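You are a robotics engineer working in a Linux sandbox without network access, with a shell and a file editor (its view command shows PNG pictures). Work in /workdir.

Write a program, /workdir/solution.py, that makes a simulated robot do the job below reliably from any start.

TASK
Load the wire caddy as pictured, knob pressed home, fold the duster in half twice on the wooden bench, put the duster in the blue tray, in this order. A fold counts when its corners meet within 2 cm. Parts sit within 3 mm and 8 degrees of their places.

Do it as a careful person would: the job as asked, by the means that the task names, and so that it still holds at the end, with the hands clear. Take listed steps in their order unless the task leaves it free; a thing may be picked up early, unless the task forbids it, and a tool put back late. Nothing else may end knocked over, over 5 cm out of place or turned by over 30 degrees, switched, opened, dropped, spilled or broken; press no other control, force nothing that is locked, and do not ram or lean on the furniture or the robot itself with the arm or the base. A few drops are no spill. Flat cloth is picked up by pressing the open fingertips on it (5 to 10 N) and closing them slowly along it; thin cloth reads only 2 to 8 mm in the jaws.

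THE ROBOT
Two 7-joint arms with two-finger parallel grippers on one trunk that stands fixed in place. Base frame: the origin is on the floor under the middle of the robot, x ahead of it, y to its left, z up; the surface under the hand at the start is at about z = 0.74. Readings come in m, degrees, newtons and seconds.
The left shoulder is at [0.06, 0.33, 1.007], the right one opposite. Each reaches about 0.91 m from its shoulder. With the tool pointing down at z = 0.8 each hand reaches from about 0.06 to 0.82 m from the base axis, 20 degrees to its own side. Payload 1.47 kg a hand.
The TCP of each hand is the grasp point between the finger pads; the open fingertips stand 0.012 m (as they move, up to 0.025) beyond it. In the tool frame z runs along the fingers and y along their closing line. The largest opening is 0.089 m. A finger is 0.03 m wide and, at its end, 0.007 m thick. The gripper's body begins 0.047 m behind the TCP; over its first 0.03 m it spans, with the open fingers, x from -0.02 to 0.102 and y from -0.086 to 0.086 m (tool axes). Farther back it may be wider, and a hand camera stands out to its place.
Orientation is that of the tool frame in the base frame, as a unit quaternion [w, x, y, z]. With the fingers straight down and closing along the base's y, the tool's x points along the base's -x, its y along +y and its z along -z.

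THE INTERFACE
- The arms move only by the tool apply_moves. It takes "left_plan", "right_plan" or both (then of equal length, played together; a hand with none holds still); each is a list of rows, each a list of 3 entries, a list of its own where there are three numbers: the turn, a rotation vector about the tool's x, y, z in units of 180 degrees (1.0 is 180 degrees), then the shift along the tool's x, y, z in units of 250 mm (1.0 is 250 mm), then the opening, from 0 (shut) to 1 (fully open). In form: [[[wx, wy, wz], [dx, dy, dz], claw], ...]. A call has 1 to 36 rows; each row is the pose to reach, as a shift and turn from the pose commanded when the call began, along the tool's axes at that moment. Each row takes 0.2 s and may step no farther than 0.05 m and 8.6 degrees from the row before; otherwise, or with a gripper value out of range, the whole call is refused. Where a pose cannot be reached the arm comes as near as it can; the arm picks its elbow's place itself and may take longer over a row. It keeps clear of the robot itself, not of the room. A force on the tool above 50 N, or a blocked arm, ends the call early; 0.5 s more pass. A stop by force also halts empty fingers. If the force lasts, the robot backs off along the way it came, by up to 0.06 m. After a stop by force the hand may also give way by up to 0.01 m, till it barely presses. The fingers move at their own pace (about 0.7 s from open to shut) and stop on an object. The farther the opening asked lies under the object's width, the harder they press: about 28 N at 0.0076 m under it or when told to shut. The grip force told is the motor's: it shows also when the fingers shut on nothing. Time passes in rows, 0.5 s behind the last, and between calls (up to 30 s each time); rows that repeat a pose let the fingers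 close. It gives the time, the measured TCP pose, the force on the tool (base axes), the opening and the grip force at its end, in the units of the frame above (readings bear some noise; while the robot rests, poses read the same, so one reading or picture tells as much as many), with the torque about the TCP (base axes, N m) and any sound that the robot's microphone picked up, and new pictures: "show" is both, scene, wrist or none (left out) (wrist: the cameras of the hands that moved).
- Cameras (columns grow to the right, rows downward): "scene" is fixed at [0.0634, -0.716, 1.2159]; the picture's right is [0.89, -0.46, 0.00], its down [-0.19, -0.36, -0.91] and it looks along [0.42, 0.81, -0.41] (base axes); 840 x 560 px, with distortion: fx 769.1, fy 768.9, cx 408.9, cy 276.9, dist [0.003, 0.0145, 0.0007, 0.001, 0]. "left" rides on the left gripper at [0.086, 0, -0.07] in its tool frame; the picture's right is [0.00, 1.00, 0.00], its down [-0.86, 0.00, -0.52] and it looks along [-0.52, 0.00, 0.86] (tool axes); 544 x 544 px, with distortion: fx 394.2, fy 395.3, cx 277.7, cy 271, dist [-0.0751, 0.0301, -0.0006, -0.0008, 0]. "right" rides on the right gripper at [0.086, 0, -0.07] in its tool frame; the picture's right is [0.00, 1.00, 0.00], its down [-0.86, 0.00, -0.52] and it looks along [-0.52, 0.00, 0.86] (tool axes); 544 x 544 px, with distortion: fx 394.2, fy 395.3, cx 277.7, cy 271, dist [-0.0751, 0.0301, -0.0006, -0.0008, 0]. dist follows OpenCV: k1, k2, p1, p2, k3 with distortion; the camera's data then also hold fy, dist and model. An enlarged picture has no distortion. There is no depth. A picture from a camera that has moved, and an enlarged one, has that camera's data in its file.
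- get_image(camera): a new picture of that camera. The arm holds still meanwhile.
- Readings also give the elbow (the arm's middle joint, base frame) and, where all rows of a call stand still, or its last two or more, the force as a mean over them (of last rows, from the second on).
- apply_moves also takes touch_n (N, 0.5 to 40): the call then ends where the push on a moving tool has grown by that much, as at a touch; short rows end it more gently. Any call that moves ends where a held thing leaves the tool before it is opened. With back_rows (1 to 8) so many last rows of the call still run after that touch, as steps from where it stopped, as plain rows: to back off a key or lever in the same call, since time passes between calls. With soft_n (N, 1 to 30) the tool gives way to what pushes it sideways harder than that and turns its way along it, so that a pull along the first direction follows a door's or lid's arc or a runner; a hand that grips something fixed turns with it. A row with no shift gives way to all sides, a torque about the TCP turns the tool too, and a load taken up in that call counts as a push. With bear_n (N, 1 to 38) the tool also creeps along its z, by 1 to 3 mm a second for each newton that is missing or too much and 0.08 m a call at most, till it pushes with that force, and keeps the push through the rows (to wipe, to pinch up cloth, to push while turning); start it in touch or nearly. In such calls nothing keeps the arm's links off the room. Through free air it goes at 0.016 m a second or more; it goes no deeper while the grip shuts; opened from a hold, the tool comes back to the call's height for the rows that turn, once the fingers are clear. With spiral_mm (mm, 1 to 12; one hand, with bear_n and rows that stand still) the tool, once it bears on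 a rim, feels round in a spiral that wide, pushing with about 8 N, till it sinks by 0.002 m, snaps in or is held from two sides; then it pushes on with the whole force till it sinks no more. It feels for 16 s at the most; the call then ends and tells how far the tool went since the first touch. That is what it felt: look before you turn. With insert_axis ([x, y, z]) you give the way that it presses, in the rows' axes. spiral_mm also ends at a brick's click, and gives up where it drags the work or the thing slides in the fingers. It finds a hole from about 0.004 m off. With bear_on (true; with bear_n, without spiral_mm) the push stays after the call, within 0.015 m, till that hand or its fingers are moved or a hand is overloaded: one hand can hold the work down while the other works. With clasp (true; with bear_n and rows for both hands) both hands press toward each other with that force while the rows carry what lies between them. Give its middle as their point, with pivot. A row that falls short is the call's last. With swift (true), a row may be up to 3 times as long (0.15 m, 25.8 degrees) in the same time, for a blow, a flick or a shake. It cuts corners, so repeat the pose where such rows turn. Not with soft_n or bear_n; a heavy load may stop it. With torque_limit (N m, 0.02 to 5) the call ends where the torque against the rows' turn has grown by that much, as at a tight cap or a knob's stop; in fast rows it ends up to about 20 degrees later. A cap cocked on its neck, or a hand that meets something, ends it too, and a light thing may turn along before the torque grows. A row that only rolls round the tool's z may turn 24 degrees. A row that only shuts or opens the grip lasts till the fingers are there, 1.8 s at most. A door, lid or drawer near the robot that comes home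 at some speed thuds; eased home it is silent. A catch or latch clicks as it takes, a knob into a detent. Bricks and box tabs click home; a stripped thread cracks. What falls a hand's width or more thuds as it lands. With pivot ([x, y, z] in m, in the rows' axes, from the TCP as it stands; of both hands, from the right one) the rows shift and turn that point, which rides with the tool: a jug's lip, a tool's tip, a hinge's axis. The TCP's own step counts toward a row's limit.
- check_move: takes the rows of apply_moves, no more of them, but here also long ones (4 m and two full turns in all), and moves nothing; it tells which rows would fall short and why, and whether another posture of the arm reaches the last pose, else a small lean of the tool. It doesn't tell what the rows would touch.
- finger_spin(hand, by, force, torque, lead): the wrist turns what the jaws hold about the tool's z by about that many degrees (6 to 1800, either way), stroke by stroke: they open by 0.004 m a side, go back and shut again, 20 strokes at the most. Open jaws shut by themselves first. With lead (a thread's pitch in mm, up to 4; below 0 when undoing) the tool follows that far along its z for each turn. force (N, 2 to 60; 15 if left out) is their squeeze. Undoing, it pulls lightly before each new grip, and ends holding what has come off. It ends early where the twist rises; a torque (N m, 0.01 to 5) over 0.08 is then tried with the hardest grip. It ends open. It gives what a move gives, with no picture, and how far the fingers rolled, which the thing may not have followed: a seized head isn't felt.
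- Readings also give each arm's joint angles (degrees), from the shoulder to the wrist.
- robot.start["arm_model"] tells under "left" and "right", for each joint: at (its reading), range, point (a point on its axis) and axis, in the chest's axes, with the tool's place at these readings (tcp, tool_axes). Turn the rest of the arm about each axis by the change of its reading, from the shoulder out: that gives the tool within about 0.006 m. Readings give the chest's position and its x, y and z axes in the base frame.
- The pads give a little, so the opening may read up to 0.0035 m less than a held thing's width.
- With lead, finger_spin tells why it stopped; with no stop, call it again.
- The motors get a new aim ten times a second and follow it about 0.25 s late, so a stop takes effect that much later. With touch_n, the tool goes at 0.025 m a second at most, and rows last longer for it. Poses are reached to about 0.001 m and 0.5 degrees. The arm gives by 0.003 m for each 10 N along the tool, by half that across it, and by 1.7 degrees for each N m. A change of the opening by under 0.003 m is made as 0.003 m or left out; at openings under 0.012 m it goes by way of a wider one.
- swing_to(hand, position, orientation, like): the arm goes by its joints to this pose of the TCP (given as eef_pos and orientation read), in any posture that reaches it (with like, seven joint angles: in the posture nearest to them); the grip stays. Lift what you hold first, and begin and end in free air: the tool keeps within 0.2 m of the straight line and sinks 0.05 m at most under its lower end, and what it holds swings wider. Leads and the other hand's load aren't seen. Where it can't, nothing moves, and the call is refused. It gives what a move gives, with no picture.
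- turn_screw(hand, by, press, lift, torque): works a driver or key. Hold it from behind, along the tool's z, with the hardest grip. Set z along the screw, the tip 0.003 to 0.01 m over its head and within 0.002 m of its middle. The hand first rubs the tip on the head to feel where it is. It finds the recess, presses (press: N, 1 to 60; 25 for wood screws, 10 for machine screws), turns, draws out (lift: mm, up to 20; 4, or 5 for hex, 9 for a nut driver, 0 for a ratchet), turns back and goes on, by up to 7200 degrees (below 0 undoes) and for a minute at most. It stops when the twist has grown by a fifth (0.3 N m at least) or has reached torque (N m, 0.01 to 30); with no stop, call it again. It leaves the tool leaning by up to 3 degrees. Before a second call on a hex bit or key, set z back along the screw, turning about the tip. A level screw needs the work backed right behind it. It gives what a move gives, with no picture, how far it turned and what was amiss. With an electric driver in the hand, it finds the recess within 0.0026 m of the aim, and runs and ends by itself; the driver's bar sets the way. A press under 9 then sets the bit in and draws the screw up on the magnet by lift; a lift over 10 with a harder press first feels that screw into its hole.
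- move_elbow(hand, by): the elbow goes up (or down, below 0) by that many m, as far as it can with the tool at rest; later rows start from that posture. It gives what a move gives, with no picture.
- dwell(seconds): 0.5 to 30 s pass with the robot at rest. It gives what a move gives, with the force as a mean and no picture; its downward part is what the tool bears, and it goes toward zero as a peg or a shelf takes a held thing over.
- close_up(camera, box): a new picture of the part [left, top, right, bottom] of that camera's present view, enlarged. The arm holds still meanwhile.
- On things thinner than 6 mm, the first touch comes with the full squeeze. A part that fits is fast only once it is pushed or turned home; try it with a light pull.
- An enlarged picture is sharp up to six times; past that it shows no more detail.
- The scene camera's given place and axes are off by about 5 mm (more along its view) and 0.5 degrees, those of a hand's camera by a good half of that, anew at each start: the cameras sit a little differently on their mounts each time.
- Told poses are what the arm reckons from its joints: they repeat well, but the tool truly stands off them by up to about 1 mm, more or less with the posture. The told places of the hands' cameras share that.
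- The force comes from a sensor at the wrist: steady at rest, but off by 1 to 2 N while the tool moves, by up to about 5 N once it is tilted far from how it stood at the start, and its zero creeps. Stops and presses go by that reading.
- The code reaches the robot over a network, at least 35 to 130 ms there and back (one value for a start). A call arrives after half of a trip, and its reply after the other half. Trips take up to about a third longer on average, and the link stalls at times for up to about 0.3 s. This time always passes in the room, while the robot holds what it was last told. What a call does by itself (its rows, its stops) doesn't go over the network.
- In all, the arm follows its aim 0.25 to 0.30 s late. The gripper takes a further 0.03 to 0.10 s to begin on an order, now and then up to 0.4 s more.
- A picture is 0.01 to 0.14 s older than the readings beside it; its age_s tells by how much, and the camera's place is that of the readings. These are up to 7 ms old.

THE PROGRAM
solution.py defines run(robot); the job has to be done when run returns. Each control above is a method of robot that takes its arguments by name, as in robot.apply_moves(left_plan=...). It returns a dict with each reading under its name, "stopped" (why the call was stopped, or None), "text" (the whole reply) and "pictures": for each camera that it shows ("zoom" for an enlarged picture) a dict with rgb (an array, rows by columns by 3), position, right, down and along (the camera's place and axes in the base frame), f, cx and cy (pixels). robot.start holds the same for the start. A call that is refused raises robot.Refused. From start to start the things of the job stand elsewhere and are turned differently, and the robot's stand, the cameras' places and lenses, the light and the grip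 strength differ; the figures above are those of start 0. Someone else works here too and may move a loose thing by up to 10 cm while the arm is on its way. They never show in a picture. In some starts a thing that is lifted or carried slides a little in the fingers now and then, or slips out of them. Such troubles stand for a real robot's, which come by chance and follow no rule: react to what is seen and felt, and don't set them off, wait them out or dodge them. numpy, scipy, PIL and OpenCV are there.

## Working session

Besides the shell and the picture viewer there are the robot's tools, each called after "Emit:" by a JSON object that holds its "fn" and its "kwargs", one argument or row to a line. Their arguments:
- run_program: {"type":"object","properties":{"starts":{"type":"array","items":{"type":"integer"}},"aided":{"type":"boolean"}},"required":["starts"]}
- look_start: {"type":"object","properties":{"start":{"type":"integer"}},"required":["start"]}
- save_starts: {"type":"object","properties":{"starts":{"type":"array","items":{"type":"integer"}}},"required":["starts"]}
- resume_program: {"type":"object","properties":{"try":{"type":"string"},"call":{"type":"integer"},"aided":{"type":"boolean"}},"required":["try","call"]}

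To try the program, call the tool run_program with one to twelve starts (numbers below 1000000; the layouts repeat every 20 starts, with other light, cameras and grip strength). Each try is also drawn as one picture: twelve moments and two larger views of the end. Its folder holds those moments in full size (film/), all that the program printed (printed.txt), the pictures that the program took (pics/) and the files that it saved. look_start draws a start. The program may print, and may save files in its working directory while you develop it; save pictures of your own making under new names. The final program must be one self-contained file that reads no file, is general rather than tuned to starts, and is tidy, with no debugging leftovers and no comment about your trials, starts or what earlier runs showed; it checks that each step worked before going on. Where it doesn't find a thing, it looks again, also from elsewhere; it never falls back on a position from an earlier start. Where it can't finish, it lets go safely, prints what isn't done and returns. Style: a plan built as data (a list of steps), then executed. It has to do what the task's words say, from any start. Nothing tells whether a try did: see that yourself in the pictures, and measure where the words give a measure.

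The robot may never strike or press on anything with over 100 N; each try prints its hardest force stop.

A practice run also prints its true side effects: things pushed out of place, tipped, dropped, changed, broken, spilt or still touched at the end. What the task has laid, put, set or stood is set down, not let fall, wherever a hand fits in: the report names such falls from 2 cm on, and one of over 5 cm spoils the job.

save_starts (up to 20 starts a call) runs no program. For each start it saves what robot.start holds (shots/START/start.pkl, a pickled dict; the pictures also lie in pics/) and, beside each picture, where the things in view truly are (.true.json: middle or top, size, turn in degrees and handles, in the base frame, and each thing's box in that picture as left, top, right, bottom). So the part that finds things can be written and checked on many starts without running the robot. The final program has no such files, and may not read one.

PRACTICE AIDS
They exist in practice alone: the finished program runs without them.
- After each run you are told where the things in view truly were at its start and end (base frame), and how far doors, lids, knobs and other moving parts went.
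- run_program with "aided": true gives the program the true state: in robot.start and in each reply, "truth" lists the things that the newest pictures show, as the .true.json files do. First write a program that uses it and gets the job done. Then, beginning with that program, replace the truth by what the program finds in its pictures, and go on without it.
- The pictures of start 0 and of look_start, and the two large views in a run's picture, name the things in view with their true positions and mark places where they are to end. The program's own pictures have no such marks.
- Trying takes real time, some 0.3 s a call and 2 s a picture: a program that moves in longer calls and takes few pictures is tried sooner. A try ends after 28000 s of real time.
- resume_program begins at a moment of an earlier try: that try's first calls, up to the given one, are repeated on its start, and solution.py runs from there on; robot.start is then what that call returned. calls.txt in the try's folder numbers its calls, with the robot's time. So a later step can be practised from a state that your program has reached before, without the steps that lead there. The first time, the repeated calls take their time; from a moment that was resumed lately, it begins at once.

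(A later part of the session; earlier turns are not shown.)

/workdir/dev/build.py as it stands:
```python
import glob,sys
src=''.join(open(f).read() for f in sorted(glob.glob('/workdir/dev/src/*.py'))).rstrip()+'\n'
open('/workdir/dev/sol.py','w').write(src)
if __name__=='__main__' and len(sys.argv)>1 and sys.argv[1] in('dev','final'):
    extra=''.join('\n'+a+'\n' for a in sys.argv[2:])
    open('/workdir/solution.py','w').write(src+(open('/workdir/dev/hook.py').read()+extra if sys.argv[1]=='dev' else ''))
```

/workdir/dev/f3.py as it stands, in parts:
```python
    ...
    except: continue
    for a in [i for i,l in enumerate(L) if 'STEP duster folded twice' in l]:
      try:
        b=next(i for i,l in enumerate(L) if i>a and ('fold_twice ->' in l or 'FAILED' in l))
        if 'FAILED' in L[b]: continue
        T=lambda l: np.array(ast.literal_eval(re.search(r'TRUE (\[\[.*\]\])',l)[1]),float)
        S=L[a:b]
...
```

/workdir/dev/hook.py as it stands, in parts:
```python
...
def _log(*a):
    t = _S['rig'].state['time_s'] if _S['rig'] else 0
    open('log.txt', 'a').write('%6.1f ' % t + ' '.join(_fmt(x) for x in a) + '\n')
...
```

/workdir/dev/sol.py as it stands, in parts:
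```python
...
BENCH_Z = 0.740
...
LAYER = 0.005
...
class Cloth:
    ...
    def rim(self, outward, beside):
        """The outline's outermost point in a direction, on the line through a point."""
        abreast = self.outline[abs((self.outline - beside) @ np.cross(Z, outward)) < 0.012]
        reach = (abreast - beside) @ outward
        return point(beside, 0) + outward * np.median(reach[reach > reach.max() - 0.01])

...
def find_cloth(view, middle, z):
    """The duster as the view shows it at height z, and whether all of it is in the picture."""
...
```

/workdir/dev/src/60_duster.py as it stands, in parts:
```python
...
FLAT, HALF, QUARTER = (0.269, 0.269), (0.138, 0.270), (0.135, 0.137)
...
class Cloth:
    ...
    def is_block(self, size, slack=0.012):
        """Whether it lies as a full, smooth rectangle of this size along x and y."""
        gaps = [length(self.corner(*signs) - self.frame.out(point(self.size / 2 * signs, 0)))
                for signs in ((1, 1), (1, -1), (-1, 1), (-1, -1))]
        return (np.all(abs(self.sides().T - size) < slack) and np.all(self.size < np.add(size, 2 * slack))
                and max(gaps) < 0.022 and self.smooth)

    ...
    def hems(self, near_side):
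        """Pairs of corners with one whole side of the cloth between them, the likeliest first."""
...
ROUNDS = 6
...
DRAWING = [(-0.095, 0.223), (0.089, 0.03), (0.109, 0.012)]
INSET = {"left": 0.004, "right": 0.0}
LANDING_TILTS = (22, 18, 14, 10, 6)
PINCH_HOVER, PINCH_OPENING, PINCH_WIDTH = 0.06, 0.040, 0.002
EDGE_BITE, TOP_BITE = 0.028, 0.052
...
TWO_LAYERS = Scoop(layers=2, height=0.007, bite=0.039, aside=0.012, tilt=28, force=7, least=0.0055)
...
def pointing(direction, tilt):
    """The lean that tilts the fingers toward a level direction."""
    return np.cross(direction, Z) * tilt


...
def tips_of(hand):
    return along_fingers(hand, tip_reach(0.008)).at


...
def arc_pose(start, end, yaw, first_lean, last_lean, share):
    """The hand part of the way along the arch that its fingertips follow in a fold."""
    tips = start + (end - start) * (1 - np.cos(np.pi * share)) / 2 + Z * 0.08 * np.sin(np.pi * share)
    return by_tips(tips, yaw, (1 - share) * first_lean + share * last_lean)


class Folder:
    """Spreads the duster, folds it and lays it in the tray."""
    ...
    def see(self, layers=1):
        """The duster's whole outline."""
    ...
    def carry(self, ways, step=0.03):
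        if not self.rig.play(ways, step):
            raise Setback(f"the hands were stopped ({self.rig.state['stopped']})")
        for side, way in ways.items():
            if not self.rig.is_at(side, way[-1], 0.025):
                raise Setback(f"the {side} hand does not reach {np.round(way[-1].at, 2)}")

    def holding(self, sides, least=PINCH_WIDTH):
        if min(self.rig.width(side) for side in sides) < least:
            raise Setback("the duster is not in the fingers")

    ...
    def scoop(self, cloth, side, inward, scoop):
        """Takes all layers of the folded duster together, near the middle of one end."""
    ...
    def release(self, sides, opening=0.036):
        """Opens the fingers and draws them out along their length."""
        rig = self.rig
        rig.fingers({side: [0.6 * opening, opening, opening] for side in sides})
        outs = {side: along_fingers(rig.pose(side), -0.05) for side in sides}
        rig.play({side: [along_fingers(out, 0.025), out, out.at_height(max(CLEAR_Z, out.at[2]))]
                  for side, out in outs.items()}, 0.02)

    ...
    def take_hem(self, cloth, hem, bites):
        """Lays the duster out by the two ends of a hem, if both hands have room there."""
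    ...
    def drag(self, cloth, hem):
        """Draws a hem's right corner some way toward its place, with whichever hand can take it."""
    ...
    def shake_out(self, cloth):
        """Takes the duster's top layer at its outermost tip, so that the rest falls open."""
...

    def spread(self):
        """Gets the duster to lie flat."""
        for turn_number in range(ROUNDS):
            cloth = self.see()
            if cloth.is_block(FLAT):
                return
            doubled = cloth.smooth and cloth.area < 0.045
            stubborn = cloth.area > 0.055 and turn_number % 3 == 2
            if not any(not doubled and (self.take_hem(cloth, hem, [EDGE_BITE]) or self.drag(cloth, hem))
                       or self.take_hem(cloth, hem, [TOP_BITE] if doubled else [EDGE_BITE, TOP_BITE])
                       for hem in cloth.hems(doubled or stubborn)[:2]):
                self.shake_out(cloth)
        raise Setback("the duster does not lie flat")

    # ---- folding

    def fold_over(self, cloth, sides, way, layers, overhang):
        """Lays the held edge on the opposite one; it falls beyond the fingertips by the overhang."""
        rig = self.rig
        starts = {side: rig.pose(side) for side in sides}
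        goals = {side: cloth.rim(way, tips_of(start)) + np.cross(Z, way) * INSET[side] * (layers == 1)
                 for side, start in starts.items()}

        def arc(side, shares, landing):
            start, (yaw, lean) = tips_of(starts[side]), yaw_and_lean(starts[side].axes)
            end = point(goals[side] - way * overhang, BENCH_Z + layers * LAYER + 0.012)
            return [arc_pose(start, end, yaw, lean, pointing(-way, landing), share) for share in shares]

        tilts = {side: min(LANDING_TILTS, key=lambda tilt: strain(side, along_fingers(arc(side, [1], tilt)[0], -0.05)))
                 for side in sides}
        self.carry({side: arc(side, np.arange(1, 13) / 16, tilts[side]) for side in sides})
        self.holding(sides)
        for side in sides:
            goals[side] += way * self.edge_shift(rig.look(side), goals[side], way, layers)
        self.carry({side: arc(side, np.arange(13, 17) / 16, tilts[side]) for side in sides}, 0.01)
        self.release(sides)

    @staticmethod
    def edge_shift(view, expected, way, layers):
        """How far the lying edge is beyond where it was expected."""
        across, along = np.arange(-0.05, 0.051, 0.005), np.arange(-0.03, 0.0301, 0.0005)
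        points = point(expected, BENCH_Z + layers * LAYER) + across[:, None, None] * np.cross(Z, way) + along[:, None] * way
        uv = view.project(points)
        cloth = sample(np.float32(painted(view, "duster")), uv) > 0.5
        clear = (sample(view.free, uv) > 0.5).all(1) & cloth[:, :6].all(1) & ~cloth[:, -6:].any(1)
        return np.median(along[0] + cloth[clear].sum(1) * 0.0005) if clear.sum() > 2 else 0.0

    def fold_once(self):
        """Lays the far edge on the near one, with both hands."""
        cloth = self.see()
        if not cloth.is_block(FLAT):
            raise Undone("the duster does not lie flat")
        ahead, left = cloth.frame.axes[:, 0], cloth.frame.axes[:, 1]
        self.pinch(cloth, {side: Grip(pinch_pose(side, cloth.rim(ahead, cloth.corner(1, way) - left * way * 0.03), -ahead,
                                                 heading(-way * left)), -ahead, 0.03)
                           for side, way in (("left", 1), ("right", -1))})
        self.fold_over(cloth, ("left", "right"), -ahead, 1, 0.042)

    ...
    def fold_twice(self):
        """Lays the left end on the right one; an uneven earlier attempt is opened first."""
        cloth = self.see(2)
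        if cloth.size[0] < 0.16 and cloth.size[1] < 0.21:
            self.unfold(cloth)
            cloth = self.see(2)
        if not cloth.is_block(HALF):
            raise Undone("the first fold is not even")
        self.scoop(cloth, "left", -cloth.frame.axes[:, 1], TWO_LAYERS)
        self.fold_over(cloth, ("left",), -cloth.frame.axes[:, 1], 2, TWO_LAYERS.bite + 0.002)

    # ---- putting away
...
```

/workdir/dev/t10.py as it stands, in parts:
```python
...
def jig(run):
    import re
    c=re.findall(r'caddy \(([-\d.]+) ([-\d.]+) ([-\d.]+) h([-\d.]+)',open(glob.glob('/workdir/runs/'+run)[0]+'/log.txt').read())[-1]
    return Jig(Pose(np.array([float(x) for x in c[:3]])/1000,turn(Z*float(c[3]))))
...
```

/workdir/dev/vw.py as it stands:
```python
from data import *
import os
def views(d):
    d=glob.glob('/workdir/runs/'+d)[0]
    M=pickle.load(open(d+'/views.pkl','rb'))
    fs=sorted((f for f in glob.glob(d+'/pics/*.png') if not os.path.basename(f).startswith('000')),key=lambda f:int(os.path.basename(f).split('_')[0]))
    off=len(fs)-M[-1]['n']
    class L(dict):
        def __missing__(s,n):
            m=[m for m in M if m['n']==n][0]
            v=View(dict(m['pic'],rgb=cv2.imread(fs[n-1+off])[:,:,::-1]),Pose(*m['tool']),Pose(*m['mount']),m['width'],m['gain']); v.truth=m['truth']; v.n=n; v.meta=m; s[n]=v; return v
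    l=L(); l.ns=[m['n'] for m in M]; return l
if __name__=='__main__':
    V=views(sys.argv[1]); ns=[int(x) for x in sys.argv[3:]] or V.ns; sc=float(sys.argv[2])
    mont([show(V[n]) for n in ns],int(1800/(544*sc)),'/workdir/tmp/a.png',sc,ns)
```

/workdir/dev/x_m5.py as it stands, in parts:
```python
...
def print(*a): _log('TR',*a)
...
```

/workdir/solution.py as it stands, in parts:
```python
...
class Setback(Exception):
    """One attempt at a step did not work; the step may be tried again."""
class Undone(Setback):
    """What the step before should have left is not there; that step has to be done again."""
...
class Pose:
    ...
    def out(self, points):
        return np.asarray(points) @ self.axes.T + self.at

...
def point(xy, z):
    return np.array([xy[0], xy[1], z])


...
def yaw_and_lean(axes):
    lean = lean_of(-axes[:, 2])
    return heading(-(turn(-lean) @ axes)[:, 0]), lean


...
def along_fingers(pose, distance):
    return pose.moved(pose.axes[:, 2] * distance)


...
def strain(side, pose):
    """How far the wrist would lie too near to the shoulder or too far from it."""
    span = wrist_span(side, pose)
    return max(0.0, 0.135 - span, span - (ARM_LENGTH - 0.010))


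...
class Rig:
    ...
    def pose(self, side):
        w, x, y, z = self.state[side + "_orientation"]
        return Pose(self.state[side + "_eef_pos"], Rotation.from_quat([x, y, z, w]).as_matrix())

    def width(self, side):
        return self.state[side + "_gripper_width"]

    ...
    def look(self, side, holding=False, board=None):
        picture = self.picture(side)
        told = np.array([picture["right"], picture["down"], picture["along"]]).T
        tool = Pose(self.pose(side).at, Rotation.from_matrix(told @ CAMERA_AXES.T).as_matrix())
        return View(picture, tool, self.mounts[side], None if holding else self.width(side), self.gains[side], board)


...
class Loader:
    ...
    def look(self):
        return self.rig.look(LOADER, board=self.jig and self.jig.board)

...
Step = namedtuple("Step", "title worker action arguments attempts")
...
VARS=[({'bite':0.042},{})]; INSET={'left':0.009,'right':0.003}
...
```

```bash
cd /workdir/dev; cat t10.py | head -40; cat > f4.py <<'E'
from t10 import *
import sys,glob,re,ast
rows=[]
for d in sorted(sum((glob.glob('/workdir/runs/'+p) for p in sys.argv[1].split(',')),[])):
    try: L=open(d+'/log.txt').read().split('\n')
    except: continue
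    for a in [i for i,l in enumerate(L) if 'STEP duster folded twice' in l]:
      try:
        b=next(i for i,l in enumerate(L) if i>a and ('fold_twice ->' in l or 'FAILED' in l))
        if 'FAILED' in L[b] or any('unfold' in l for l in L[a:b]): continue
        la=next(l for l in L[a:b] if 'TRUE' in l); lb=next(l for l in L[b:] if 'TRUE' in l)
        V=views(d.split('/')[-1]); va,vb=(V[int(re.search(r' V(\d+)',l)[1])] for l in (la,lb))
        T=lambda l: np.array(ast.literal_eval(re.search(r'TRUE (\[\[.*\]\])',l)[1]),float)
        H,Q=T(la),T(lb); mid=H.mean(0)/1000+[0.06,0,0]
        A=find_cloth(va,mid,BENCH_Z+2*LAYER)[0]; B=find_cloth(vb,mid,BENCH_Z+3*LAYER)[0]
        u=A.frame.axes[:,1]; f=A.frame.axes[:,0]
        o=np.argsort(H@u); r=sorted(o[:2],key=lambda k:H[k,2]); l_=sorted(o[2:],key=lambda k:-H[k,2]); o=r+l_; H,Q=H[o],Q[o]
        m=[(B.rim(-u,A.frame.at+f*s)-A.rim(-u,A.frame.at+f*s))@u*1000 for s in (-0.045,0,0.045)]
        c=[(B.rim(u,A.frame.at+f*s)-A.frame.at)@u*1000 for s in (-0.045,0.045)]
        q=(Q[1:]-Q[0])@u
        rows.append((q[1],d[-12:].replace('_start','/'),np.int32(np.round(q)),'L1 moved %.0f'%((Q[0]-H[0])@u),'seen',np.round(m,1),'crease',np.round(c,1),'sum %.1f'%(m[0]-c[0])))
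      except (StopIteration,AttributeError): pass
for r in sorted(rows,key=lambda r:r[0]): print(*r[1:])
E
python3 f4.py '018_*,020_*,025_*,030_*,036_*'
```

```text
from vw import *
import time
def jig(run):
    import re
    c=re.findall(r'caddy \(([-\d.]+) ([-\d.]+) ([-\d.]+) h([-\d.]+)',open(glob.glob('/workdir/runs/'+run)[0]+'/log.txt').read())[-1]
    return Jig(Pose(np.array([float(x) for x in c[:3]])/1000,turn(Z*float(c[3]))))
if __name__=='__main__':
  for run,jr in (('012_start20',)*2,('012_start22',)*2,('012_start35',)*2,('013_start22','012_start22')):
    V=views(run); J=jig(jr); tr=None
    for n in V.ns:
        v=V[n]; T=[t for t in v.truth if t['name']=='blue tray']
        if T:
            t0=time.time(); c=np.array(T[0].get('centre',T[0].get('top'))); r=find_tray(v,c+[.02,.02,0],J)
            print(run,n,'tray',None if r is None else (np.round((r.at-c)[:2]*1000),round(heading(r.axes[:,0]))),T[0]['yaw'],'%.1fs'%(time.time()-t0))
        if v.camera.at[2]>1.1 and n>5 or run[:3]=='013' and n in(1,5,9):
            c,w=find_cloth(v,v.camera.at,.75)
            if c is not None and w: print(run,n,'cloth',np.round(c.size*1000),'creased %.3f'%c.creased)
030/141 [  1 -22  -9] L1 moved 3 seen [-19.8 -18.  -16.3] crease [ -6.3 -11. ] sum -13.5
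030/146 [  0 -19 -11] L1 moved 2 seen [-17.  -15.9 -14. ] crease [ -8.8 -10.1] sum -8.2
/020/86 [ -3 -17  -7] L1 moved 11 seen [-0.6  1.6  4.8] crease [5.9 2.8] sum -6.5
/020/83 [  0 -17  -4] L1 moved 3 seen [-13.5 -14.  -11.5] crease [ -6.2 -10.5] sum -7.3
/020/85 [ -5 -15   0] L1 moved 5 seen [-7.7 -2.   2. ] crease [-0.   0.1] sum -7.7
036/229 [  1 -14  -6] L1 moved 9 seen [-6.  -5.2 -3.7] crease [ 0.6 -3.6] sum -6.7
/020/96 [  1 -13  -1] L1 moved 7 seen [-5.2  0.   4.7] crease [2.3 3.8] sum -7.5
/020/80 [ -4 -13  -1] L1 moved 2 seen [-7.1 -4.6 -0.4] crease [ 0.9 -0.1] sum -8.0
/018/60 [  1 -13  -1] L1 moved 9 seen [-4.2 -4.3 -2.7] crease [ 0.9 -3.8] sum -5.2
025/129 [-6 -9  1] L1 moved 4 seen [-1.9 -0.2  4.9] crease [4.2 0.6] sum -6.1
036/223 [-2 -8 -1] L1 moved 4 seen [0.1 3.4 5.7] crease [5.5 0.8] sum -5.4
025/134 [-5 -8  2] L1 moved 3 seen [-0.9  1.1  4.4] crease [4.1 2.1] sum -5.0
025/120 [-5 -8  3] L1 moved 3 seen [-0.1  0.5  3.1] crease [4.  1.2] sum -4.2
025/133 [-5 -8  4] L1 moved 2 seen [0.1 2.9 5.1] crease [4.1 2.2] sum -4.0
036/224 [-3 -7 -1] L1 moved 4 seen [0.6 3.5 5.1] crease [5.2 0.4] sum -4.6
025/126 [-4 -6  3] L1 moved 1 seen [-2.2  0.1  3.3] crease [ 2.8 -0.1] sum -5.0
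036/230 [-3 -6  4] L1 moved 4 seen [2.9 6.1 5.7] crease [5.4 3.3] sum -2.5
025/137 [-3 -6  4] L1 moved 4 seen [-0.2  2.6  5.7] crease [5.9 2. ] sum -6.1
/020/84 [-2 -6  6] L1 moved 1 seen [-1.7 -0.2  3.3] crease [2.5 1.1] sum -4.2
/020/88 [ 0 -6 11] L1 moved 11 seen [ 4.3  7.1 11.5] crease [11.7  8.9] sum -7.4
/020/81 [-4 -5  2] L1 moved 6 seen [6.4 6.3 7.9] crease [7.8 3.7] sum -1.4
036/225 [-3 -5  4] L1 moved 4 seen [2. 4. 5.] crease [4.4 1.2] sum -2.4
/018/68 [ 3 -5 13] L1 moved 4 seen [-3.   0.7  6.1] crease [6.1 4.2] sum -9.1
036/220 [-1 -5  4] L1 moved 3 seen [0.3 4.2 4.6] crease [4.9 1.4] sum -4.6
036/236 [-3 -5  5] L1 moved 2 seen [0.7 2.9 5.5] crease [5.4 2.8] sum -4.7
030/147 [ 7 -4 12] L1 moved 3 seen [-3.   2.9  5.1] crease [3.4 2.3] sum -6.4
036/228 [-1 -4  6] L1 moved 4 seen [0.3 2.5 4. ] crease [5.6 2. ] sum -5.3
030/170 [ 1 -4  9] L1 moved 3 seen [-1.   3.4  4.9] crease [5.3 3.1] sum -6.3
036/226 [ 3 -3  8] L1 moved 2 seen [-1.7  3.3  3.2] crease [2.2 3. ] sum -3.8
030/167 [ 3 -3 10] L1 moved 4 seen [-0.1  4.9  5.5] crease [4.9 3.1] sum -4.9
025/122 [ 0 -3 10] L1 moved 1 seen [-1.8  1.8  2.4] crease [2.  1.9] sum -3.8
025/136 [-2 -3  6] L1 moved 3 seen [1.5 1.4 3.9] crease [3.2 0.7] sum -1.7
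030/152 [ 0 -3  8] L1 moved 1 seen [-1.1  2.   4.4] crease [3.5 2. ] sum -4.6
025/121 [-2 -3  7] L1 moved 1 seen [0.7 1.2 3.9] crease [3.1 2.2] sum -2.5
/020/92 [-3 -2  8] L1 moved 4 seen [3.9 6.1 6. ] crease [4.4 2.7] sum -0.4
030/158 [ 4 -2 12] L1 moved 2 seen [-1.4  1.5  4. ] crease [3.5 1.5] sum -4.9
036/221 [ 1 -2  9] L1 moved 4 seen [0.9 3.1 4.4] crease [6.  1.1] sum -5.1
025/123 [-2 -2  7] L1 moved 1 seen [2.  2.1 4.1] crease [2.2 1.7] sum -0.2
030/145 [ 6 -2 17] L1 moved 4 seen [0.2 3.  6.3] crease [6.  3.4] sum -5.8
/018/63 [ 4 -1 20] L1 moved 1 seen [-3.   1.6  2.6] crease [6.7 3.5] sum -9.7
030/150 [ 5 -1 13] L1 moved 1 seen [-1.4  2.1  4.5] crease [2.7 1.1] sum -4.1
036/227 [-4 -1  4] L1 moved 7 seen [7.1 5.6 5.1] crease [5.1 1.5] sum 2.0
030/144 [ 3  0 11] L1 moved 2 seen [1.2 3.2 5.3] crease [4.  2.1] sum -2.8
/018/76 [ 7  0 21] L1 moved 6 seen [4.8 5.2 6.8] crease [10.6  5.2] sum -5.8
036/222 [ 2  0 10] L1 moved 3 seen [1.5 4.6 5.1] crease [5.  2.5] sum -3.5
025/139 [ 1  0 14] L1 moved 2 seen [2.1 4.  5.2] crease [3.9 2.3] sum -1.8
030/140 [ 2  1 13] L1 moved 3 seen [1.6 3.7 4.6] crease [4. 2.] sum -2.4
025/125 [ 2  2 15] L1 moved 3 seen [3.3 4.9 5. ] crease [4.8 2.3] sum -1.5
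```

```bash
cd /workdir/dev; python3 - <<'E'
p='src/60_duster.py'; s=open(p).read()
a=s.index('    def spread(self):'); b=s.index('    # ---- folding\n')
s=s[:a]+'''    def open_further(self, cloth, stubborn):
        """One move toward a flat duster: by a whole hem where one shows, or else by any tip."""
        doubled = cloth.smooth and cloth.area < 0.045
        for hem in cloth.hems(near_side=doubled or stubborn and cloth.area > 0.055)[:2]:
            if not doubled and (self.take_hem(cloth, hem, [EDGE_BITE]) or self.drag(cloth, hem)):
                return
            if self.take_hem(cloth, hem, [TOP_BITE] if doubled else [EDGE_BITE, TOP_BITE]):
                return
        self.shake_out(cloth)

    def spread(self):
        """Gets the duster to lie flat."""
        for number in range(ROUNDS):
            cloth = self.see()
            if cloth.is_block(FLAT):
                return
            self.open_further(cloth, stubborn=number % 3 == 2)
        raise Setback("the duster does not lie flat")

'''+s[b:]
a=s.index('    def fold_over('); b=s.index('    @staticmethod\n    def edge_shift')
s=s[:a]+'''    def fold_over(self, insets, cloth, way, layers, overhang):
        """Lays the held edge on the opposite one; it falls beyond the fingertips by the overhang."""
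        rig, sides = self.rig, list(insets)
        starts, taken = {side: rig.pose(side) for side in sides}, rig.width(sides[0])
        goals = {side: cloth.rim(way, tips_of(starts[side])) + np.cross(Z, way) * insets[side] for side in sides}

        def arc(side, shares, landing):
            start, (yaw, lean) = tips_of(starts[side]), yaw_and_lean(starts[side].axes)
            end = point(goals[side] - way * overhang, BENCH_Z + layers * LAYER + 0.012)
            return [arc_pose(start, end, yaw, lean, pointing(-way, landing), share) for share in shares]

        tilts = {side: min(LANDING_TILTS, key=lambda tilt: strain(side, along_fingers(arc(side, [1], tilt)[0], -0.05)))
                 for side in sides}
        self.carry({side: arc(side, np.arange(1, 13) / 16, tilts[side]) for side in sides})
        self.holding(sides)
        if layers > 1 and rig.width(sides[0]) < min(0.0073, taken - 0.0015):
            self.carry({side: arc(side, np.arange(11, 0, -1) / 16, tilts[side]) for side in sides})
            self.release(sides)
            raise Undone("a layer of the duster has slipped out of the fingers")
        for side in sides:
            goals[side] += way * self.edge_shift(rig.look(side), goals[side], way, layers)
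        self.carry({side: arc(side, np.arange(13, 17) / 16, tilts[side]) for side in sides}, 0.01)
        self.release(sides)

'''+s[b:]
s=s.replace('''self.fold_over(cloth, ("left", "right"), -ahead, 1, 0.042)''','''self.fold_over({"left": 0.004, "right": 0.0}, cloth, -ahead, 1, 0.042)''')
s=s.replace('''INSET = {"left": 0.004, "right": 0.0}\n''','')
s=s.replace('''        self.scoop(cloth, "left", -cloth.frame.axes[:, 1], TWO_LAYERS)
        self.fold_over(cloth, ("left",), -cloth.frame.axes[:, 1], 2, TWO_LAYERS.bite + 0.002)
''','''        right, near_hem = -cloth.frame.axes[:, 1], cloth.frame.out([-0.045, 0, 0])
        self.scoop(cloth, "left", right, TWO_LAYERS)
        self.fold_over({"left": 0.0}, cloth, right, 2, TWO_LAYERS.bite + 0.003)
        folded = self.see(3)
        if not folded.is_block(QUARTER):
            raise Setback("the second fold is not even")
        in_place = abs((folded.frame.at - cloth.frame.at) @ cloth.frame.axes[:, 0]) < 0.006
        if in_place and 0.006 < (folded.rim(right, near_hem) - cloth.rim(right, near_hem)) @ right < 0.03:
            raise Setback("the upper half of the duster reaches beyond the lower one")
''')
open(p,'w').write(s)
E
grep -n "fold_over" hook.py; cat > x_r1.py <<'E'
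_T={'n':0}
def vary(self):
    _T['k']=VARS[int(abs(self.rig.mounts['left'].at[0])*1e6)%len(VARS)]; _log('VARIANT',str(_T['k']))
Folder.vary=vary
_fo=Folder.fold_over
def fo(self,insets,cloth,way,layers,overhang):
    if layers==2 and not _T['n']:
        _T['n']=1
        if _T['k']=='back':
            w=self.rig.width; calls=[0]
            def fake(side):
                calls[0]+=1; return 0.02 if calls[0]==1 else 0.006
            self.rig.width=fake
            try: return _fo(self,insets,cloth,way,layers,overhang)
            finally: del self.rig.width
        return _fo(self,insets,cloth,way,layers,overhang-0.018)
    return _fo(self,insets,cloth,way,layers,overhang)
Folder.fold_over=fo
PLAN=PLAN[:1]+[Step('vary','folder','vary',(),1)]+PLAN[10:]
E
python3 build.py dev "VARS=['back','over','over']" "$(cat x_r1.py)"; python3 -c "import ast;ast.parse(open('/workdir/solution.py').read())"
```

```text
86:for _n in ('corner_grip', 'see', 'lay_out', 'shake_out', 'drag', 'unfold', 'trail', 'come_down', 'pinch', 'fold_over', 'fold_once', 'fold_twice', 'put_in_tray', 'spread', 'scoop', 'check_tray'):
```

Emit:
{"fn": "run_program", "kwargs": {
  "starts": [240,241,242,243,245,247,249,252,256],
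  "aided": true
}}

```text
start 240: the program ran to its end; ended at 529 s after 233 calls; force stops 0; side effects: none; picture: runs/037_start240/film.png
truly, at the start (base frame, m): wire reel middle [0.408, 0.529, 0.763], turned -90.0 degrees; wire reel middle [0.424, 0.344, 0.763], turned -171.0 degrees; wire reel middle [0.281, 0.517, 0.76], turned -162.0 degrees; wire reel middle [0.398, 0.469, 0.763], turned -7.0 degrees; wire reel middle [0.321, 0.338, 0.763], turned 103.0 degrees; wire reel middle [0.328, 0.445, 0.763], turned -90.0 degrees; top bar middle [0.469, 0.467, 0.758], turned -90.0 degrees; knob middle [0.355, 0.397, 0.759], turned -98.0 degrees; duster middle [0.46, 0.151, 0.758], its own corners [[0.4, 0.165, 0.743], [0.442, 0.083, 0.743], [0.553, 0.069, 0.743], [0.481, 0.3, 0.746]], 44% lying open; wooden bench top [0.645, 0.165, 0.74], turned -90.0 degrees; blue tray top [0.39, -0.197, 0.744], turned -88.0 degrees; wire caddy board middle [0.44, 0.445, 0.748], turned -90.0 degrees; wire caddy middle [0.545, 0.445, 0.793], turned -90.0 degrees; wire caddy leaflet middle [0.726, 0.152, 0.873], turned -89.0 degrees; blue tray middle [0.39, -0.197, 0.752], turned -88.0 degrees; red plug middle [0.519, 0.626, 0.746], turned -1.0 degrees
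truly, at the end (base frame, m): wire reel middle [0.408, 0.529, 0.763], turned -90.0 degrees; wire reel middle [0.424, 0.344, 0.763], turned -171.0 degrees; wire reel middle [0.281, 0.517, 0.76], turned -162.0 degrees; wire reel middle [0.398, 0.469, 0.763], turned -7.0 degrees; wire reel middle [0.321, 0.338, 0.763], turned 103.0 degrees; wire reel middle [0.328, 0.445, 0.763], turned -90.0 degrees; top bar middle [0.469, 0.467, 0.758], turned -90.0 degrees; knob middle [0.355, 0.397, 0.759], turned -98.0 degrees; duster middle [0.389, -0.19, 0.756], its own corners [[0.343, -0.265, 0.758], [0.323, -0.25, 0.764], [0.321, -0.255, 0.747], [0.339, -0.262, 0.751]], 28% lying open; wooden bench top [0.645, 0.165, 0.74], turned -90.0 degrees; blue tray top [0.39, -0.197, 0.744], turned -88.0 degrees; wire caddy board middle [0.44, 0.445, 0.748], turned -90.0 degrees; wire caddy middle [0.545, 0.445, 0.793], turned -90.0 degrees; red plug middle [0.561, 0.626, 0.746], turned -179.0 degrees; blue tray middle [0.39, -0.197, 0.752], turned -88.0 degrees; black plug middle [0.594, 0.626, 0.746], turned -1.0 degrees
The caddy is loaded, and the duster lies folded in the tray.

start 241: the program ran to its end; ended at 158 s after 80 calls; force stops 0; side effects: dust cloth is still touched; picture: runs/037_start241/film.png
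truly, at the start (base frame, m): wire reel middle [0.408, 0.429, 0.763], turned -90.0 degrees; wire reel middle [0.449, 0.491, 0.759], turned -2.0 degrees; wire reel middle [0.279, 0.463, 0.759], turned -16.0 degrees; wire reel middle [0.408, 0.345, 0.763], turned -90.0 degrees; wire reel middle [0.373, 0.247, 0.763], turned 178.0 degrees; wire reel middle [0.299, 0.364, 0.763], turned 95.0 degrees; top bar middle [0.469, 0.367, 0.758], turned -90.0 degrees; knob middle [0.365, 0.489, 0.75], turned 2.0 degrees; duster middle [0.46, 0.051, 0.758], its own corners [[0.4, 0.065, 0.743], [0.442, -0.017, 0.743], [0.553, -0.031, 0.743], [0.481, 0.2, 0.746]], 44% lying open; wooden bench top [0.645, 0.065, 0.74], turned -90.0 degrees; blue tray top [0.398, -0.299, 0.744], turned -88.0 degrees; wire caddy leaflet middle [0.707, 0.031, 0.873], turned -90.0 degrees; red plug middle [0.519, 0.526, 0.746], turned -1.0 degrees; wire caddy board middle [0.44, 0.345, 0.748], turned -90.0 degrees; red plug middle [0.561, 0.526, 0.746], turned -179.0 degrees; red lead middle [0.54, 0.608, 0.743]
truly, at the end (base frame, m): wire reel middle [0.279, 0.463, 0.759], turned -16.0 degrees; wire reel middle [0.408, 0.345, 0.763], turned -90.0 degrees; wire reel middle [0.373, 0.247, 0.763], turned 178.0 degrees; wire reel middle [0.299, 0.364, 0.763], turned 95.0 degrees; top bar middle [0.469, 0.367, 0.758], turned -90.0 degrees; duster middle [0.355, 0.015, 0.747], its own corners [[0.291, 0.148, 0.749], [0.296, -0.119, 0.744], [0.291, -0.117, 0.749], [0.31, 0.142, 0.75]], 51% lying open; blue tray top [0.398, -0.299, 0.744], turned -88.0 degrees; wire caddy board middle [0.44, 0.345, 0.748], turned -90.0 degrees; wire caddy middle [0.545, 0.345, 0.793], turned -90.0 degrees; blue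 tray middle [0.398, -0.299, 0.752], turned -88.0 degrees; wire caddy leaflet middle [0.707, 0.031, 0.873], turned -90.0 degrees
Stopped, because the right hand does not reach [ 0.4  -0.11  0.83]. Not done: duster spread flat; duster folded once; duster folded twice; duster in the tray; duster seen folded in the tray, hands clear.

start 242: the program ran to its end; ended at 557 s after 227 calls; force stops 0; side effects: none; picture: runs/037_start242/film.png
truly, at the start (base frame, m): wire reel middle [0.493, 0.552, 0.763], turned 86.0 degrees; wire reel middle [0.492, 0.314, 0.763], turned -177.0 degrees; wire reel middle [0.428, 0.529, 0.763], turned -90.0 degrees; wire reel middle [0.508, 0.445, 0.763], turned -90.0 degrees; wire reel middle [0.383, 0.305, 0.76], turned 54.0 degrees; wire reel middle [0.433, 0.409, 0.763], turned 26.0 degrees; top bar middle [0.569, 0.467, 0.758], turned -90.0 degrees; knob middle [0.564, 0.361, 0.759], turned -54.0 degrees; duster middle [0.56, 0.151, 0.758], its own corners [[0.5, 0.165, 0.743], [0.542, 0.083, 0.743], [0.653, 0.069, 0.743], [0.581, 0.3, 0.746]], 44% lying open; wooden bench top [0.745, 0.165, 0.74], turned -90.0 degrees; blue tray top [0.508, -0.216, 0.744], turned -90.0 degrees; wire caddy board middle [0.54, 0.445, 0.748], turned -90.0 degrees; blue tray middle [0.508, -0.216, 0.752], turned -90.0 degrees; wire caddy leaflet middle [0.824, 0.125, 0.873], turned -91.0 degrees; wire caddy middle [0.645, 0.445, 0.793], turned -90.0 degrees
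truly, at the end (base frame, m): wire reel middle [0.493, 0.552, 0.763], turned 86.0 degrees; wire reel middle [0.492, 0.314, 0.763], turned -177.0 degrees; wire reel middle [0.428, 0.529, 0.763], turned -90.0 degrees; wire reel middle [0.508, 0.445, 0.763], turned -90.0 degrees; wire reel middle [0.383, 0.305, 0.76], turned 54.0 degrees; wire reel middle [0.433, 0.409, 0.763], turned 26.0 degrees; top bar middle [0.569, 0.467, 0.758], turned -90.0 degrees; knob middle [0.564, 0.361, 0.759], turned -54.0 degrees; duster middle [0.509, -0.211, 0.756], its own corners [[0.459, -0.282, 0.76], [0.441, -0.265, 0.754], [0.438, -0.275, 0.747], [0.456, -0.275, 0.753]], 27% lying open; wooden bench top [0.745, 0.165, 0.74], turned -90.0 degrees; blue tray top [0.508, -0.216, 0.744], turned -90.0 degrees; wire caddy board middle [0.54, 0.445, 0.748], turned -90.0 degrees; wire caddy middle [0.645, 0.445, 0.793], turned -90.0 degrees; blue tray middle [0.508, -0.216, 0.752], turned -90.0 degrees; red plug middle [0.619, 0.626, 0.746], turned -1.0 degrees
The caddy is loaded, and the duster lies folded in the tray.

start 243: the program ran to its end; ended at 471 s after 203 calls; force stops 0; side effects: none; picture: runs/037_start243/film.png
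truly, at the start (base frame, m): wire reel middle [0.463, 0.492, 0.763], turned 175.0 degrees; wire reel middle [0.508, 0.311, 0.763], turned -90.0 degrees; wire reel middle [0.379, 0.516, 0.759], turned 121.0 degrees; wire reel middle [0.508, 0.395, 0.763], turned -90.0 degrees; wire reel middle [0.432, 0.283, 0.763], turned -178.0 degrees; wire reel middle [0.381, 0.372, 0.76], turned 90.0 degrees; top bar middle [0.569, 0.417, 0.758], turned -90.0 degrees; knob middle [0.381, 0.433, 0.75], turned -89.0 degrees; duster middle [0.56, 0.101, 0.758], its own corners [[0.5, 0.115, 0.743], [0.542, 0.033, 0.743], [0.653, 0.019, 0.743], [0.581, 0.25, 0.746]], 44% lying open; wooden bench top [0.745, 0.115, 0.74], turned -90.0 degrees; blue tray top [0.481, -0.267, 0.744], turned -93.0 degrees; wire caddy board middle [0.54, 0.395, 0.748], turned -90.0 degrees; blue tray middle [0.481, -0.267, 0.752], turned -93.0 degrees; wire caddy leaflet middle [0.825, 0.081, 0.873], turned -87.0 degrees; wire caddy middle [0.645, 0.395, 0.793], turned -90.0 degrees
truly, at the end (base frame, m): wire reel middle [0.463, 0.492, 0.763], turned 175.0 degrees; wire reel middle [0.508, 0.311, 0.763], turned -90.0 degrees; wire reel middle [0.379, 0.516, 0.759], turned 121.0 degrees; wire reel middle [0.508, 0.395, 0.763], turned -90.0 degrees; wire reel middle [0.432, 0.283, 0.763], turned -178.0 degrees; wire reel middle [0.381, 0.372, 0.76], turned 90.0 degrees; top bar middle [0.569, 0.417, 0.758], turned -90.0 degrees; knob middle [0.381, 0.433, 0.75], turned -89.0 degrees; duster middle [0.479, -0.261, 0.756], its own corners [[0.411, -0.321, 0.753], [0.413, -0.322, 0.765], [0.411, -0.308, 0.769], [0.408, -0.317, 0.748]], 27% lying open; wooden bench top [0.745, 0.115, 0.74], turned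 -90.0 degrees; blue tray top [0.481, -0.267, 0.744], turned -93.0 degrees; wire caddy board middle [0.54, 0.395, 0.748], turned -90.0 degrees; blue tray middle [0.481, -0.267, 0.752], turned -93.0 degrees; red plug middle [0.619, 0.576, 0.746], turned -1.0 degrees; wire caddy middle [0.645, 0.395, 0.793], turned -90.0 degrees; red plug middle [0.661, 0.576, 0.746], turned -179.0 degrees
The caddy is loaded, and the duster lies folded in the tray.

start 245: the program ran to its end; ended at 1326 s after 518 calls; force stops 0; side effects: none; picture: runs/037_start245/film.png
truly, at the start (base frame, m): wire reel middle [0.489, 0.395, 0.763], turned -171.0 degrees; wire reel middle [0.508, 0.211, 0.763], turned -90.0 degrees; wire reel middle [0.404, 0.44, 0.76], turned -73.0 degrees; wire reel middle [0.498, 0.294, 0.763], turned 123.0 degrees; wire reel middle [0.415, 0.181, 0.763], turned -24.0 degrees; wire reel middle [0.409, 0.292, 0.763], turned -76.0 degrees; top bar middle [0.569, 0.317, 0.758], turned -90.0 degrees; knob middle [0.534, 0.151, 0.748], turned -110.0 degrees; duster middle [0.56, 0.001, 0.758], its own corners [[0.5, 0.015, 0.743], [0.542, -0.067, 0.743], [0.654, -0.081, 0.743], [0.581, 0.15, 0.746]], 44% lying open; wooden bench top [0.745, 0.015, 0.74], turned -90.0 degrees; blue tray top [0.494, -0.341, 0.744], turned -97.0 degrees; wire caddy board middle [0.54, 0.295, 0.748], turned -90.0 degrees; wire caddy middle [0.645, 0.295, 0.793], turned -90.0 degrees; red plug middle [0.619, 0.476, 0.746], turned -1.0 degrees; red plug middle [0.661, 0.476, 0.746], turned -179.0 degrees; black plug middle [0.694, 0.476, 0.746], turned -1.0 degrees
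truly, at the end (base frame, m): wire reel middle [0.489, 0.395, 0.763], turned -171.0 degrees; wire reel middle [0.508, 0.211, 0.763], turned -90.0 degrees; wire reel middle [0.404, 0.44, 0.76], turned -73.0 degrees; wire reel middle [0.498, 0.294, 0.763], turned 123.0 degrees; wire reel middle [0.415, 0.181, 0.763], turned -24.0 degrees; wire reel middle [0.409, 0.292, 0.763], turned -76.0 degrees; top bar middle [0.569, 0.317, 0.758], turned -90.0 degrees; knob middle [0.534, 0.151, 0.748], turned -113.0 degrees; duster middle [0.497, -0.336, 0.756], its own corners [[0.42, -0.381, 0.768], [0.44, -0.401, 0.76], [0.436, -0.396, 0.753], [0.419, -0.392, 0.747]], 28% lying open; wooden bench top [0.745, 0.015, 0.74], turned -90.0 degrees; blue tray top [0.494, -0.341, 0.744], turned -97.0 degrees; blue tray middle [0.494, -0.341, 0.752], turned -97.0 degrees; wire caddy board middle [0.54, 0.295, 0.748], turned -90.0 degrees; red plug middle [0.619, 0.476, 0.746], turned -1.0 degrees; red lead middle [0.64, 0.558, 0.743]; red plug middle [0.661, 0.476, 0.746], turned -179.0 degrees
The caddy is loaded, and the duster lies folded in the tray.

start 247: the program ran to its end; ended at 889 s after 376 calls; force stops 0; side effects: none; picture: runs/037_start247/film.png
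truly, at the start (base frame, m): wire reel middle [0.558, 0.529, 0.763], turned -90.0 degrees; wire reel middle [0.647, 0.298, 0.759], turned 176.0 degrees; wire reel middle [0.429, 0.582, 0.759], turned -40.0 degrees; wire reel middle [0.558, 0.445, 0.763], turned -90.0 degrees; wire reel middle [0.468, 0.299, 0.759], turned 143.0 degrees; wire reel middle [0.449, 0.454, 0.763], turned 35.0 degrees; top bar middle [0.619, 0.467, 0.758], turned -90.0 degrees; knob middle [0.529, 0.287, 0.75], turned 170.0 degrees; duster middle [0.61, 0.15, 0.758], its own corners [[0.55, 0.165, 0.743], [0.592, 0.083, 0.743], [0.704, 0.068, 0.743], [0.627, 0.282, 0.762]], 44% lying open; wooden bench top [0.795, 0.165, 0.74], turned -90.0 degrees; blue tray top [0.544, -0.212, 0.744], turned -94.0 degrees; wire caddy board middle [0.59, 0.445, 0.748], turned -90.0 degrees; wire caddy middle [0.695, 0.445, 0.793], turned -90.0 degrees; red plug middle [0.669, 0.626, 0.746], turned -1.0 degrees; blue tray middle [0.544, -0.212, 0.752], turned -94.0 degrees; red plug middle [0.711, 0.626, 0.746], turned -179.0 degrees
truly, at the end (base frame, m): wire reel middle [0.558, 0.529, 0.763], turned -90.0 degrees; wire reel middle [0.647, 0.298, 0.759], turned 176.0 degrees; wire reel middle [0.429, 0.582, 0.759], turned -40.0 degrees; wire reel middle [0.558, 0.445, 0.763], turned -90.0 degrees; wire reel middle [0.468, 0.299, 0.759], turned 143.0 degrees; wire reel middle [0.449, 0.454, 0.763], turned 35.0 degrees; top bar middle [0.619, 0.467, 0.758], turned -90.0 degrees; knob middle [0.529, 0.287, 0.75], turned 170.0 degrees; duster middle [0.546, -0.208, 0.756], its own corners [[0.483, -0.267, 0.756], [0.477, -0.268, 0.747], [0.468, -0.254, 0.761], [0.488, -0.273, 0.759]], 28% lying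 open; wooden bench top [0.795, 0.165, 0.74], turned -90.0 degrees; blue tray top [0.544, -0.212, 0.744], turned -94.0 degrees; wire caddy board middle [0.59, 0.445, 0.748], turned -90.0 degrees; blue tray middle [0.544, -0.212, 0.752], turned -94.0 degrees; wire caddy middle [0.695, 0.445, 0.793], turned -90.0 degrees
The caddy is loaded, and the duster lies folded in the tray.

start 249: the program ran to its end; ended at 632 s after 331 calls; force stops 0; side effects: none; picture: runs/037_start249/film.png
truly, at the start (base frame, m): wire reel middle [0.437, 0.402, 0.763], turned -177.0 degrees; wire reel middle [0.458, 0.211, 0.763], turned -90.0 degrees; wire reel middle [0.366, 0.177, 0.763], turned 5.0 degrees; wire reel middle [0.458, 0.295, 0.763], turned -90.0 degrees; wire reel middle [0.523, 0.179, 0.763], turned 102.0 degrees; wire reel middle [0.33, 0.297, 0.76], turned 25.0 degrees; top bar middle [0.519, 0.317, 0.758], turned -90.0 degrees; knob middle [0.505, 0.422, 0.759], turned 176.0 degrees; duster middle [0.51, 0.001, 0.758], its own corners [[0.45, 0.015, 0.743], [0.492, -0.067, 0.743], [0.603, -0.081, 0.743], [0.531, 0.15, 0.746]], 44% lying open; wooden bench top [0.695, 0.015, 0.74], turned -90.0 degrees; blue tray top [0.436, -0.348, 0.744], turned -90.0 degrees; wire caddy board middle [0.49, 0.295, 0.748], turned -90.0 degrees; wire caddy middle [0.595, 0.295, 0.793], turned -90.0 degrees; red plug middle [0.569, 0.476, 0.746], turned -1.0 degrees; red plug middle [0.611, 0.476, 0.746], turned -179.0 degrees; black plug middle [0.644, 0.476, 0.746], turned -1.0 degrees
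truly, at the end (base frame, m): wire reel middle [0.437, 0.402, 0.763], turned -177.0 degrees; wire reel middle [0.458, 0.211, 0.763], turned -90.0 degrees; wire reel middle [0.366, 0.177, 0.763], turned 5.0 degrees; wire reel middle [0.458, 0.295, 0.763], turned -90.0 degrees; wire reel middle [0.523, 0.179, 0.763], turned 102.0 degrees; wire reel middle [0.33, 0.297, 0.76], turned 25.0 degrees; top bar middle [0.519, 0.317, 0.758], turned -90.0 degrees; knob middle [0.505, 0.422, 0.759], turned 176.0 degrees; duster middle [0.435, -0.342, 0.757], its own corners [[0.383, -0.415, 0.759], [0.377, -0.415, 0.754], [0.376, -0.411, 0.747], [0.374, -0.401, 0.771]], 26% lying open; wooden bench top [0.695, 0.015, 0.74], turned -90.0 degrees; blue tray top [0.436, -0.348, 0.744], turned -90.0 degrees; blue tray middle [0.436, -0.348, 0.752], turned -90.0 degrees; wire caddy board middle [0.49, 0.295, 0.748], turned -90.0 degrees; red plug middle [0.569, 0.476, 0.746], turned -1.0 degrees; red lead middle [0.59, 0.558, 0.743]; red plug middle [0.611, 0.476, 0.746], turned -179.0 degrees
The caddy is loaded, and the duster lies folded in the tray.

start 252: the program ran to its end; ended at 464 s after 191 calls; force stops 0; side effects: none; picture: runs/037_start252/film.png
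truly, at the start (base frame, m): wire reel middle [0.508, 0.479, 0.763], turned -90.0 degrees; wire reel middle [0.505, 0.331, 0.763], turned 25.0 degrees; wire reel middle [0.421, 0.525, 0.763], turned -60.0 degrees; wire reel middle [0.508, 0.395, 0.763], turned -90.0 degrees; wire reel middle [0.428, 0.311, 0.763], turned -90.0 degrees; wire reel middle [0.428, 0.395, 0.763], turned -90.0 degrees; top bar middle [0.569, 0.417, 0.758], turned -90.0 degrees; knob middle [0.365, 0.27, 0.75], turned 87.0 degrees; duster middle [0.56, 0.101, 0.758], its own corners [[0.5, 0.115, 0.743], [0.542, 0.033, 0.743], [0.653, 0.019, 0.743], [0.581, 0.25, 0.746]], 44% lying open; wooden bench top [0.745, 0.115, 0.74], turned -90.0 degrees; blue tray top [0.489, -0.25, 0.744], turned -94.0 degrees; wire caddy board middle [0.54, 0.395, 0.748], turned -90.0 degrees; wire caddy middle [0.645, 0.395, 0.793], turned -90.0 degrees; red plug middle [0.619, 0.576, 0.746], turned -1.0 degrees; red plug middle [0.661, 0.576, 0.746], turned -179.0 degrees; black plug middle [0.694, 0.576, 0.746], turned -1.0 degrees
truly, at the end (base frame, m): wire reel middle [0.508, 0.479, 0.763], turned -90.0 degrees; wire reel middle [0.505, 0.331, 0.763], turned 25.0 degrees; wire reel middle [0.421, 0.525, 0.763], turned -60.0 degrees; wire reel middle [0.508, 0.395, 0.763], turned -90.0 degrees; wire reel middle [0.428, 0.311, 0.763], turned -90.0 degrees; wire reel middle [0.428, 0.395, 0.763], turned -90.0 degrees; top bar middle [0.569, 0.417, 0.758], turned -90.0 degrees; knob middle [0.365, 0.27, 0.75], turned 87.0 degrees; duster middle [0.487, -0.247, 0.757], its own corners [[0.42, -0.312, 0.76], [0.423, -0.31, 0.754], [0.419, -0.305, 0.747], [0.418, -0.297, 0.767]], 27% lying open; wooden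 bench top [0.745, 0.115, 0.74], turned -90.0 degrees; blue tray top [0.489, -0.25, 0.744], turned -94.0 degrees; wire caddy board middle [0.54, 0.395, 0.748], turned -90.0 degrees; blue tray middle [0.489, -0.25, 0.752], turned -94.0 degrees; red plug middle [0.619, 0.576, 0.746], turned -1.0 degrees; wire caddy middle [0.645, 0.395, 0.793], turned -90.0 degrees; red plug middle [0.661, 0.576, 0.746], turned -179.0 degrees
The caddy is loaded, and the duster lies folded in the tray.

start 256: the program ran to its end; ended at 399 s after 178 calls; force stops 0; side effects: none; picture: runs/037_start256/film.png
truly, at the start (base frame, m): wire reel middle [0.413, 0.399, 0.763], turned 27.0 degrees; wire reel middle [0.408, 0.211, 0.763], turned -90.0 degrees; wire reel middle [0.296, 0.421, 0.763], turned 31.0 degrees; wire reel middle [0.408, 0.295, 0.763], turned -90.0 degrees; wire reel middle [0.299, 0.178, 0.763], turned 180.0 degrees; wire reel middle [0.304, 0.275, 0.763], turned 57.0 degrees; top bar middle [0.469, 0.317, 0.758], turned -90.0 degrees; knob middle [0.469, 0.187, 0.759], turned -90.0 degrees; duster middle [0.46, 0.001, 0.758], its own corners [[0.4, 0.015, 0.743], [0.442, -0.067, 0.743], [0.554, -0.081, 0.743], [0.481, 0.15, 0.746]], 44% lying open; wooden bench top [0.645, 0.015, 0.74], turned -90.0 degrees; blue tray top [0.405, -0.377, 0.744], turned -90.0 degrees; red plug middle [0.519, 0.476, 0.746], turned -1.0 degrees; red plug middle [0.561, 0.476, 0.746], turned -179.0 degrees; black plug middle [0.594, 0.476, 0.746], turned -1.0 degrees; wire caddy board middle [0.44, 0.295, 0.748], turned -90.0 degrees; wire caddy middle [0.545, 0.295, 0.793], turned -90.0 degrees
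truly, at the end (base frame, m): wire reel middle [0.413, 0.399, 0.763], turned 27.0 degrees; wire reel middle [0.408, 0.211, 0.763], turned -90.0 degrees; wire reel middle [0.296, 0.421, 0.763], turned 31.0 degrees; wire reel middle [0.408, 0.295, 0.763], turned -90.0 degrees; wire reel middle [0.299, 0.178, 0.763], turned 180.0 degrees; wire reel middle [0.304, 0.275, 0.763], turned 57.0 degrees; top bar middle [0.469, 0.317, 0.758], turned -90.0 degrees; knob middle [0.469, 0.187, 0.759], turned -90.0 degrees; duster middle [0.404, -0.369, 0.757], its own corners [[0.342, -0.431, 0.762], [0.341, -0.434, 0.757], [0.339, -0.43, 0.747], [0.334, -0.418, 0.767]], 27% lying open; wooden bench top [0.645, 0.015, 0.74], turned -90.0 degrees; blue tray top [0.405, -0.377, 0.744], turned -90.0 degrees; blue tray middle [0.405, -0.377, 0.752], turned -90.0 degrees; red plug middle [0.519, 0.476, 0.746], turned -1.0 degrees; wire caddy board middle [0.44, 0.295, 0.748], turned -90.0 degrees; red plug middle [0.561, 0.476, 0.746], turned -179.0 degrees; red lead middle [0.54, 0.558, 0.743]
The caddy is loaded, and the duster lies folded in the tray.
```

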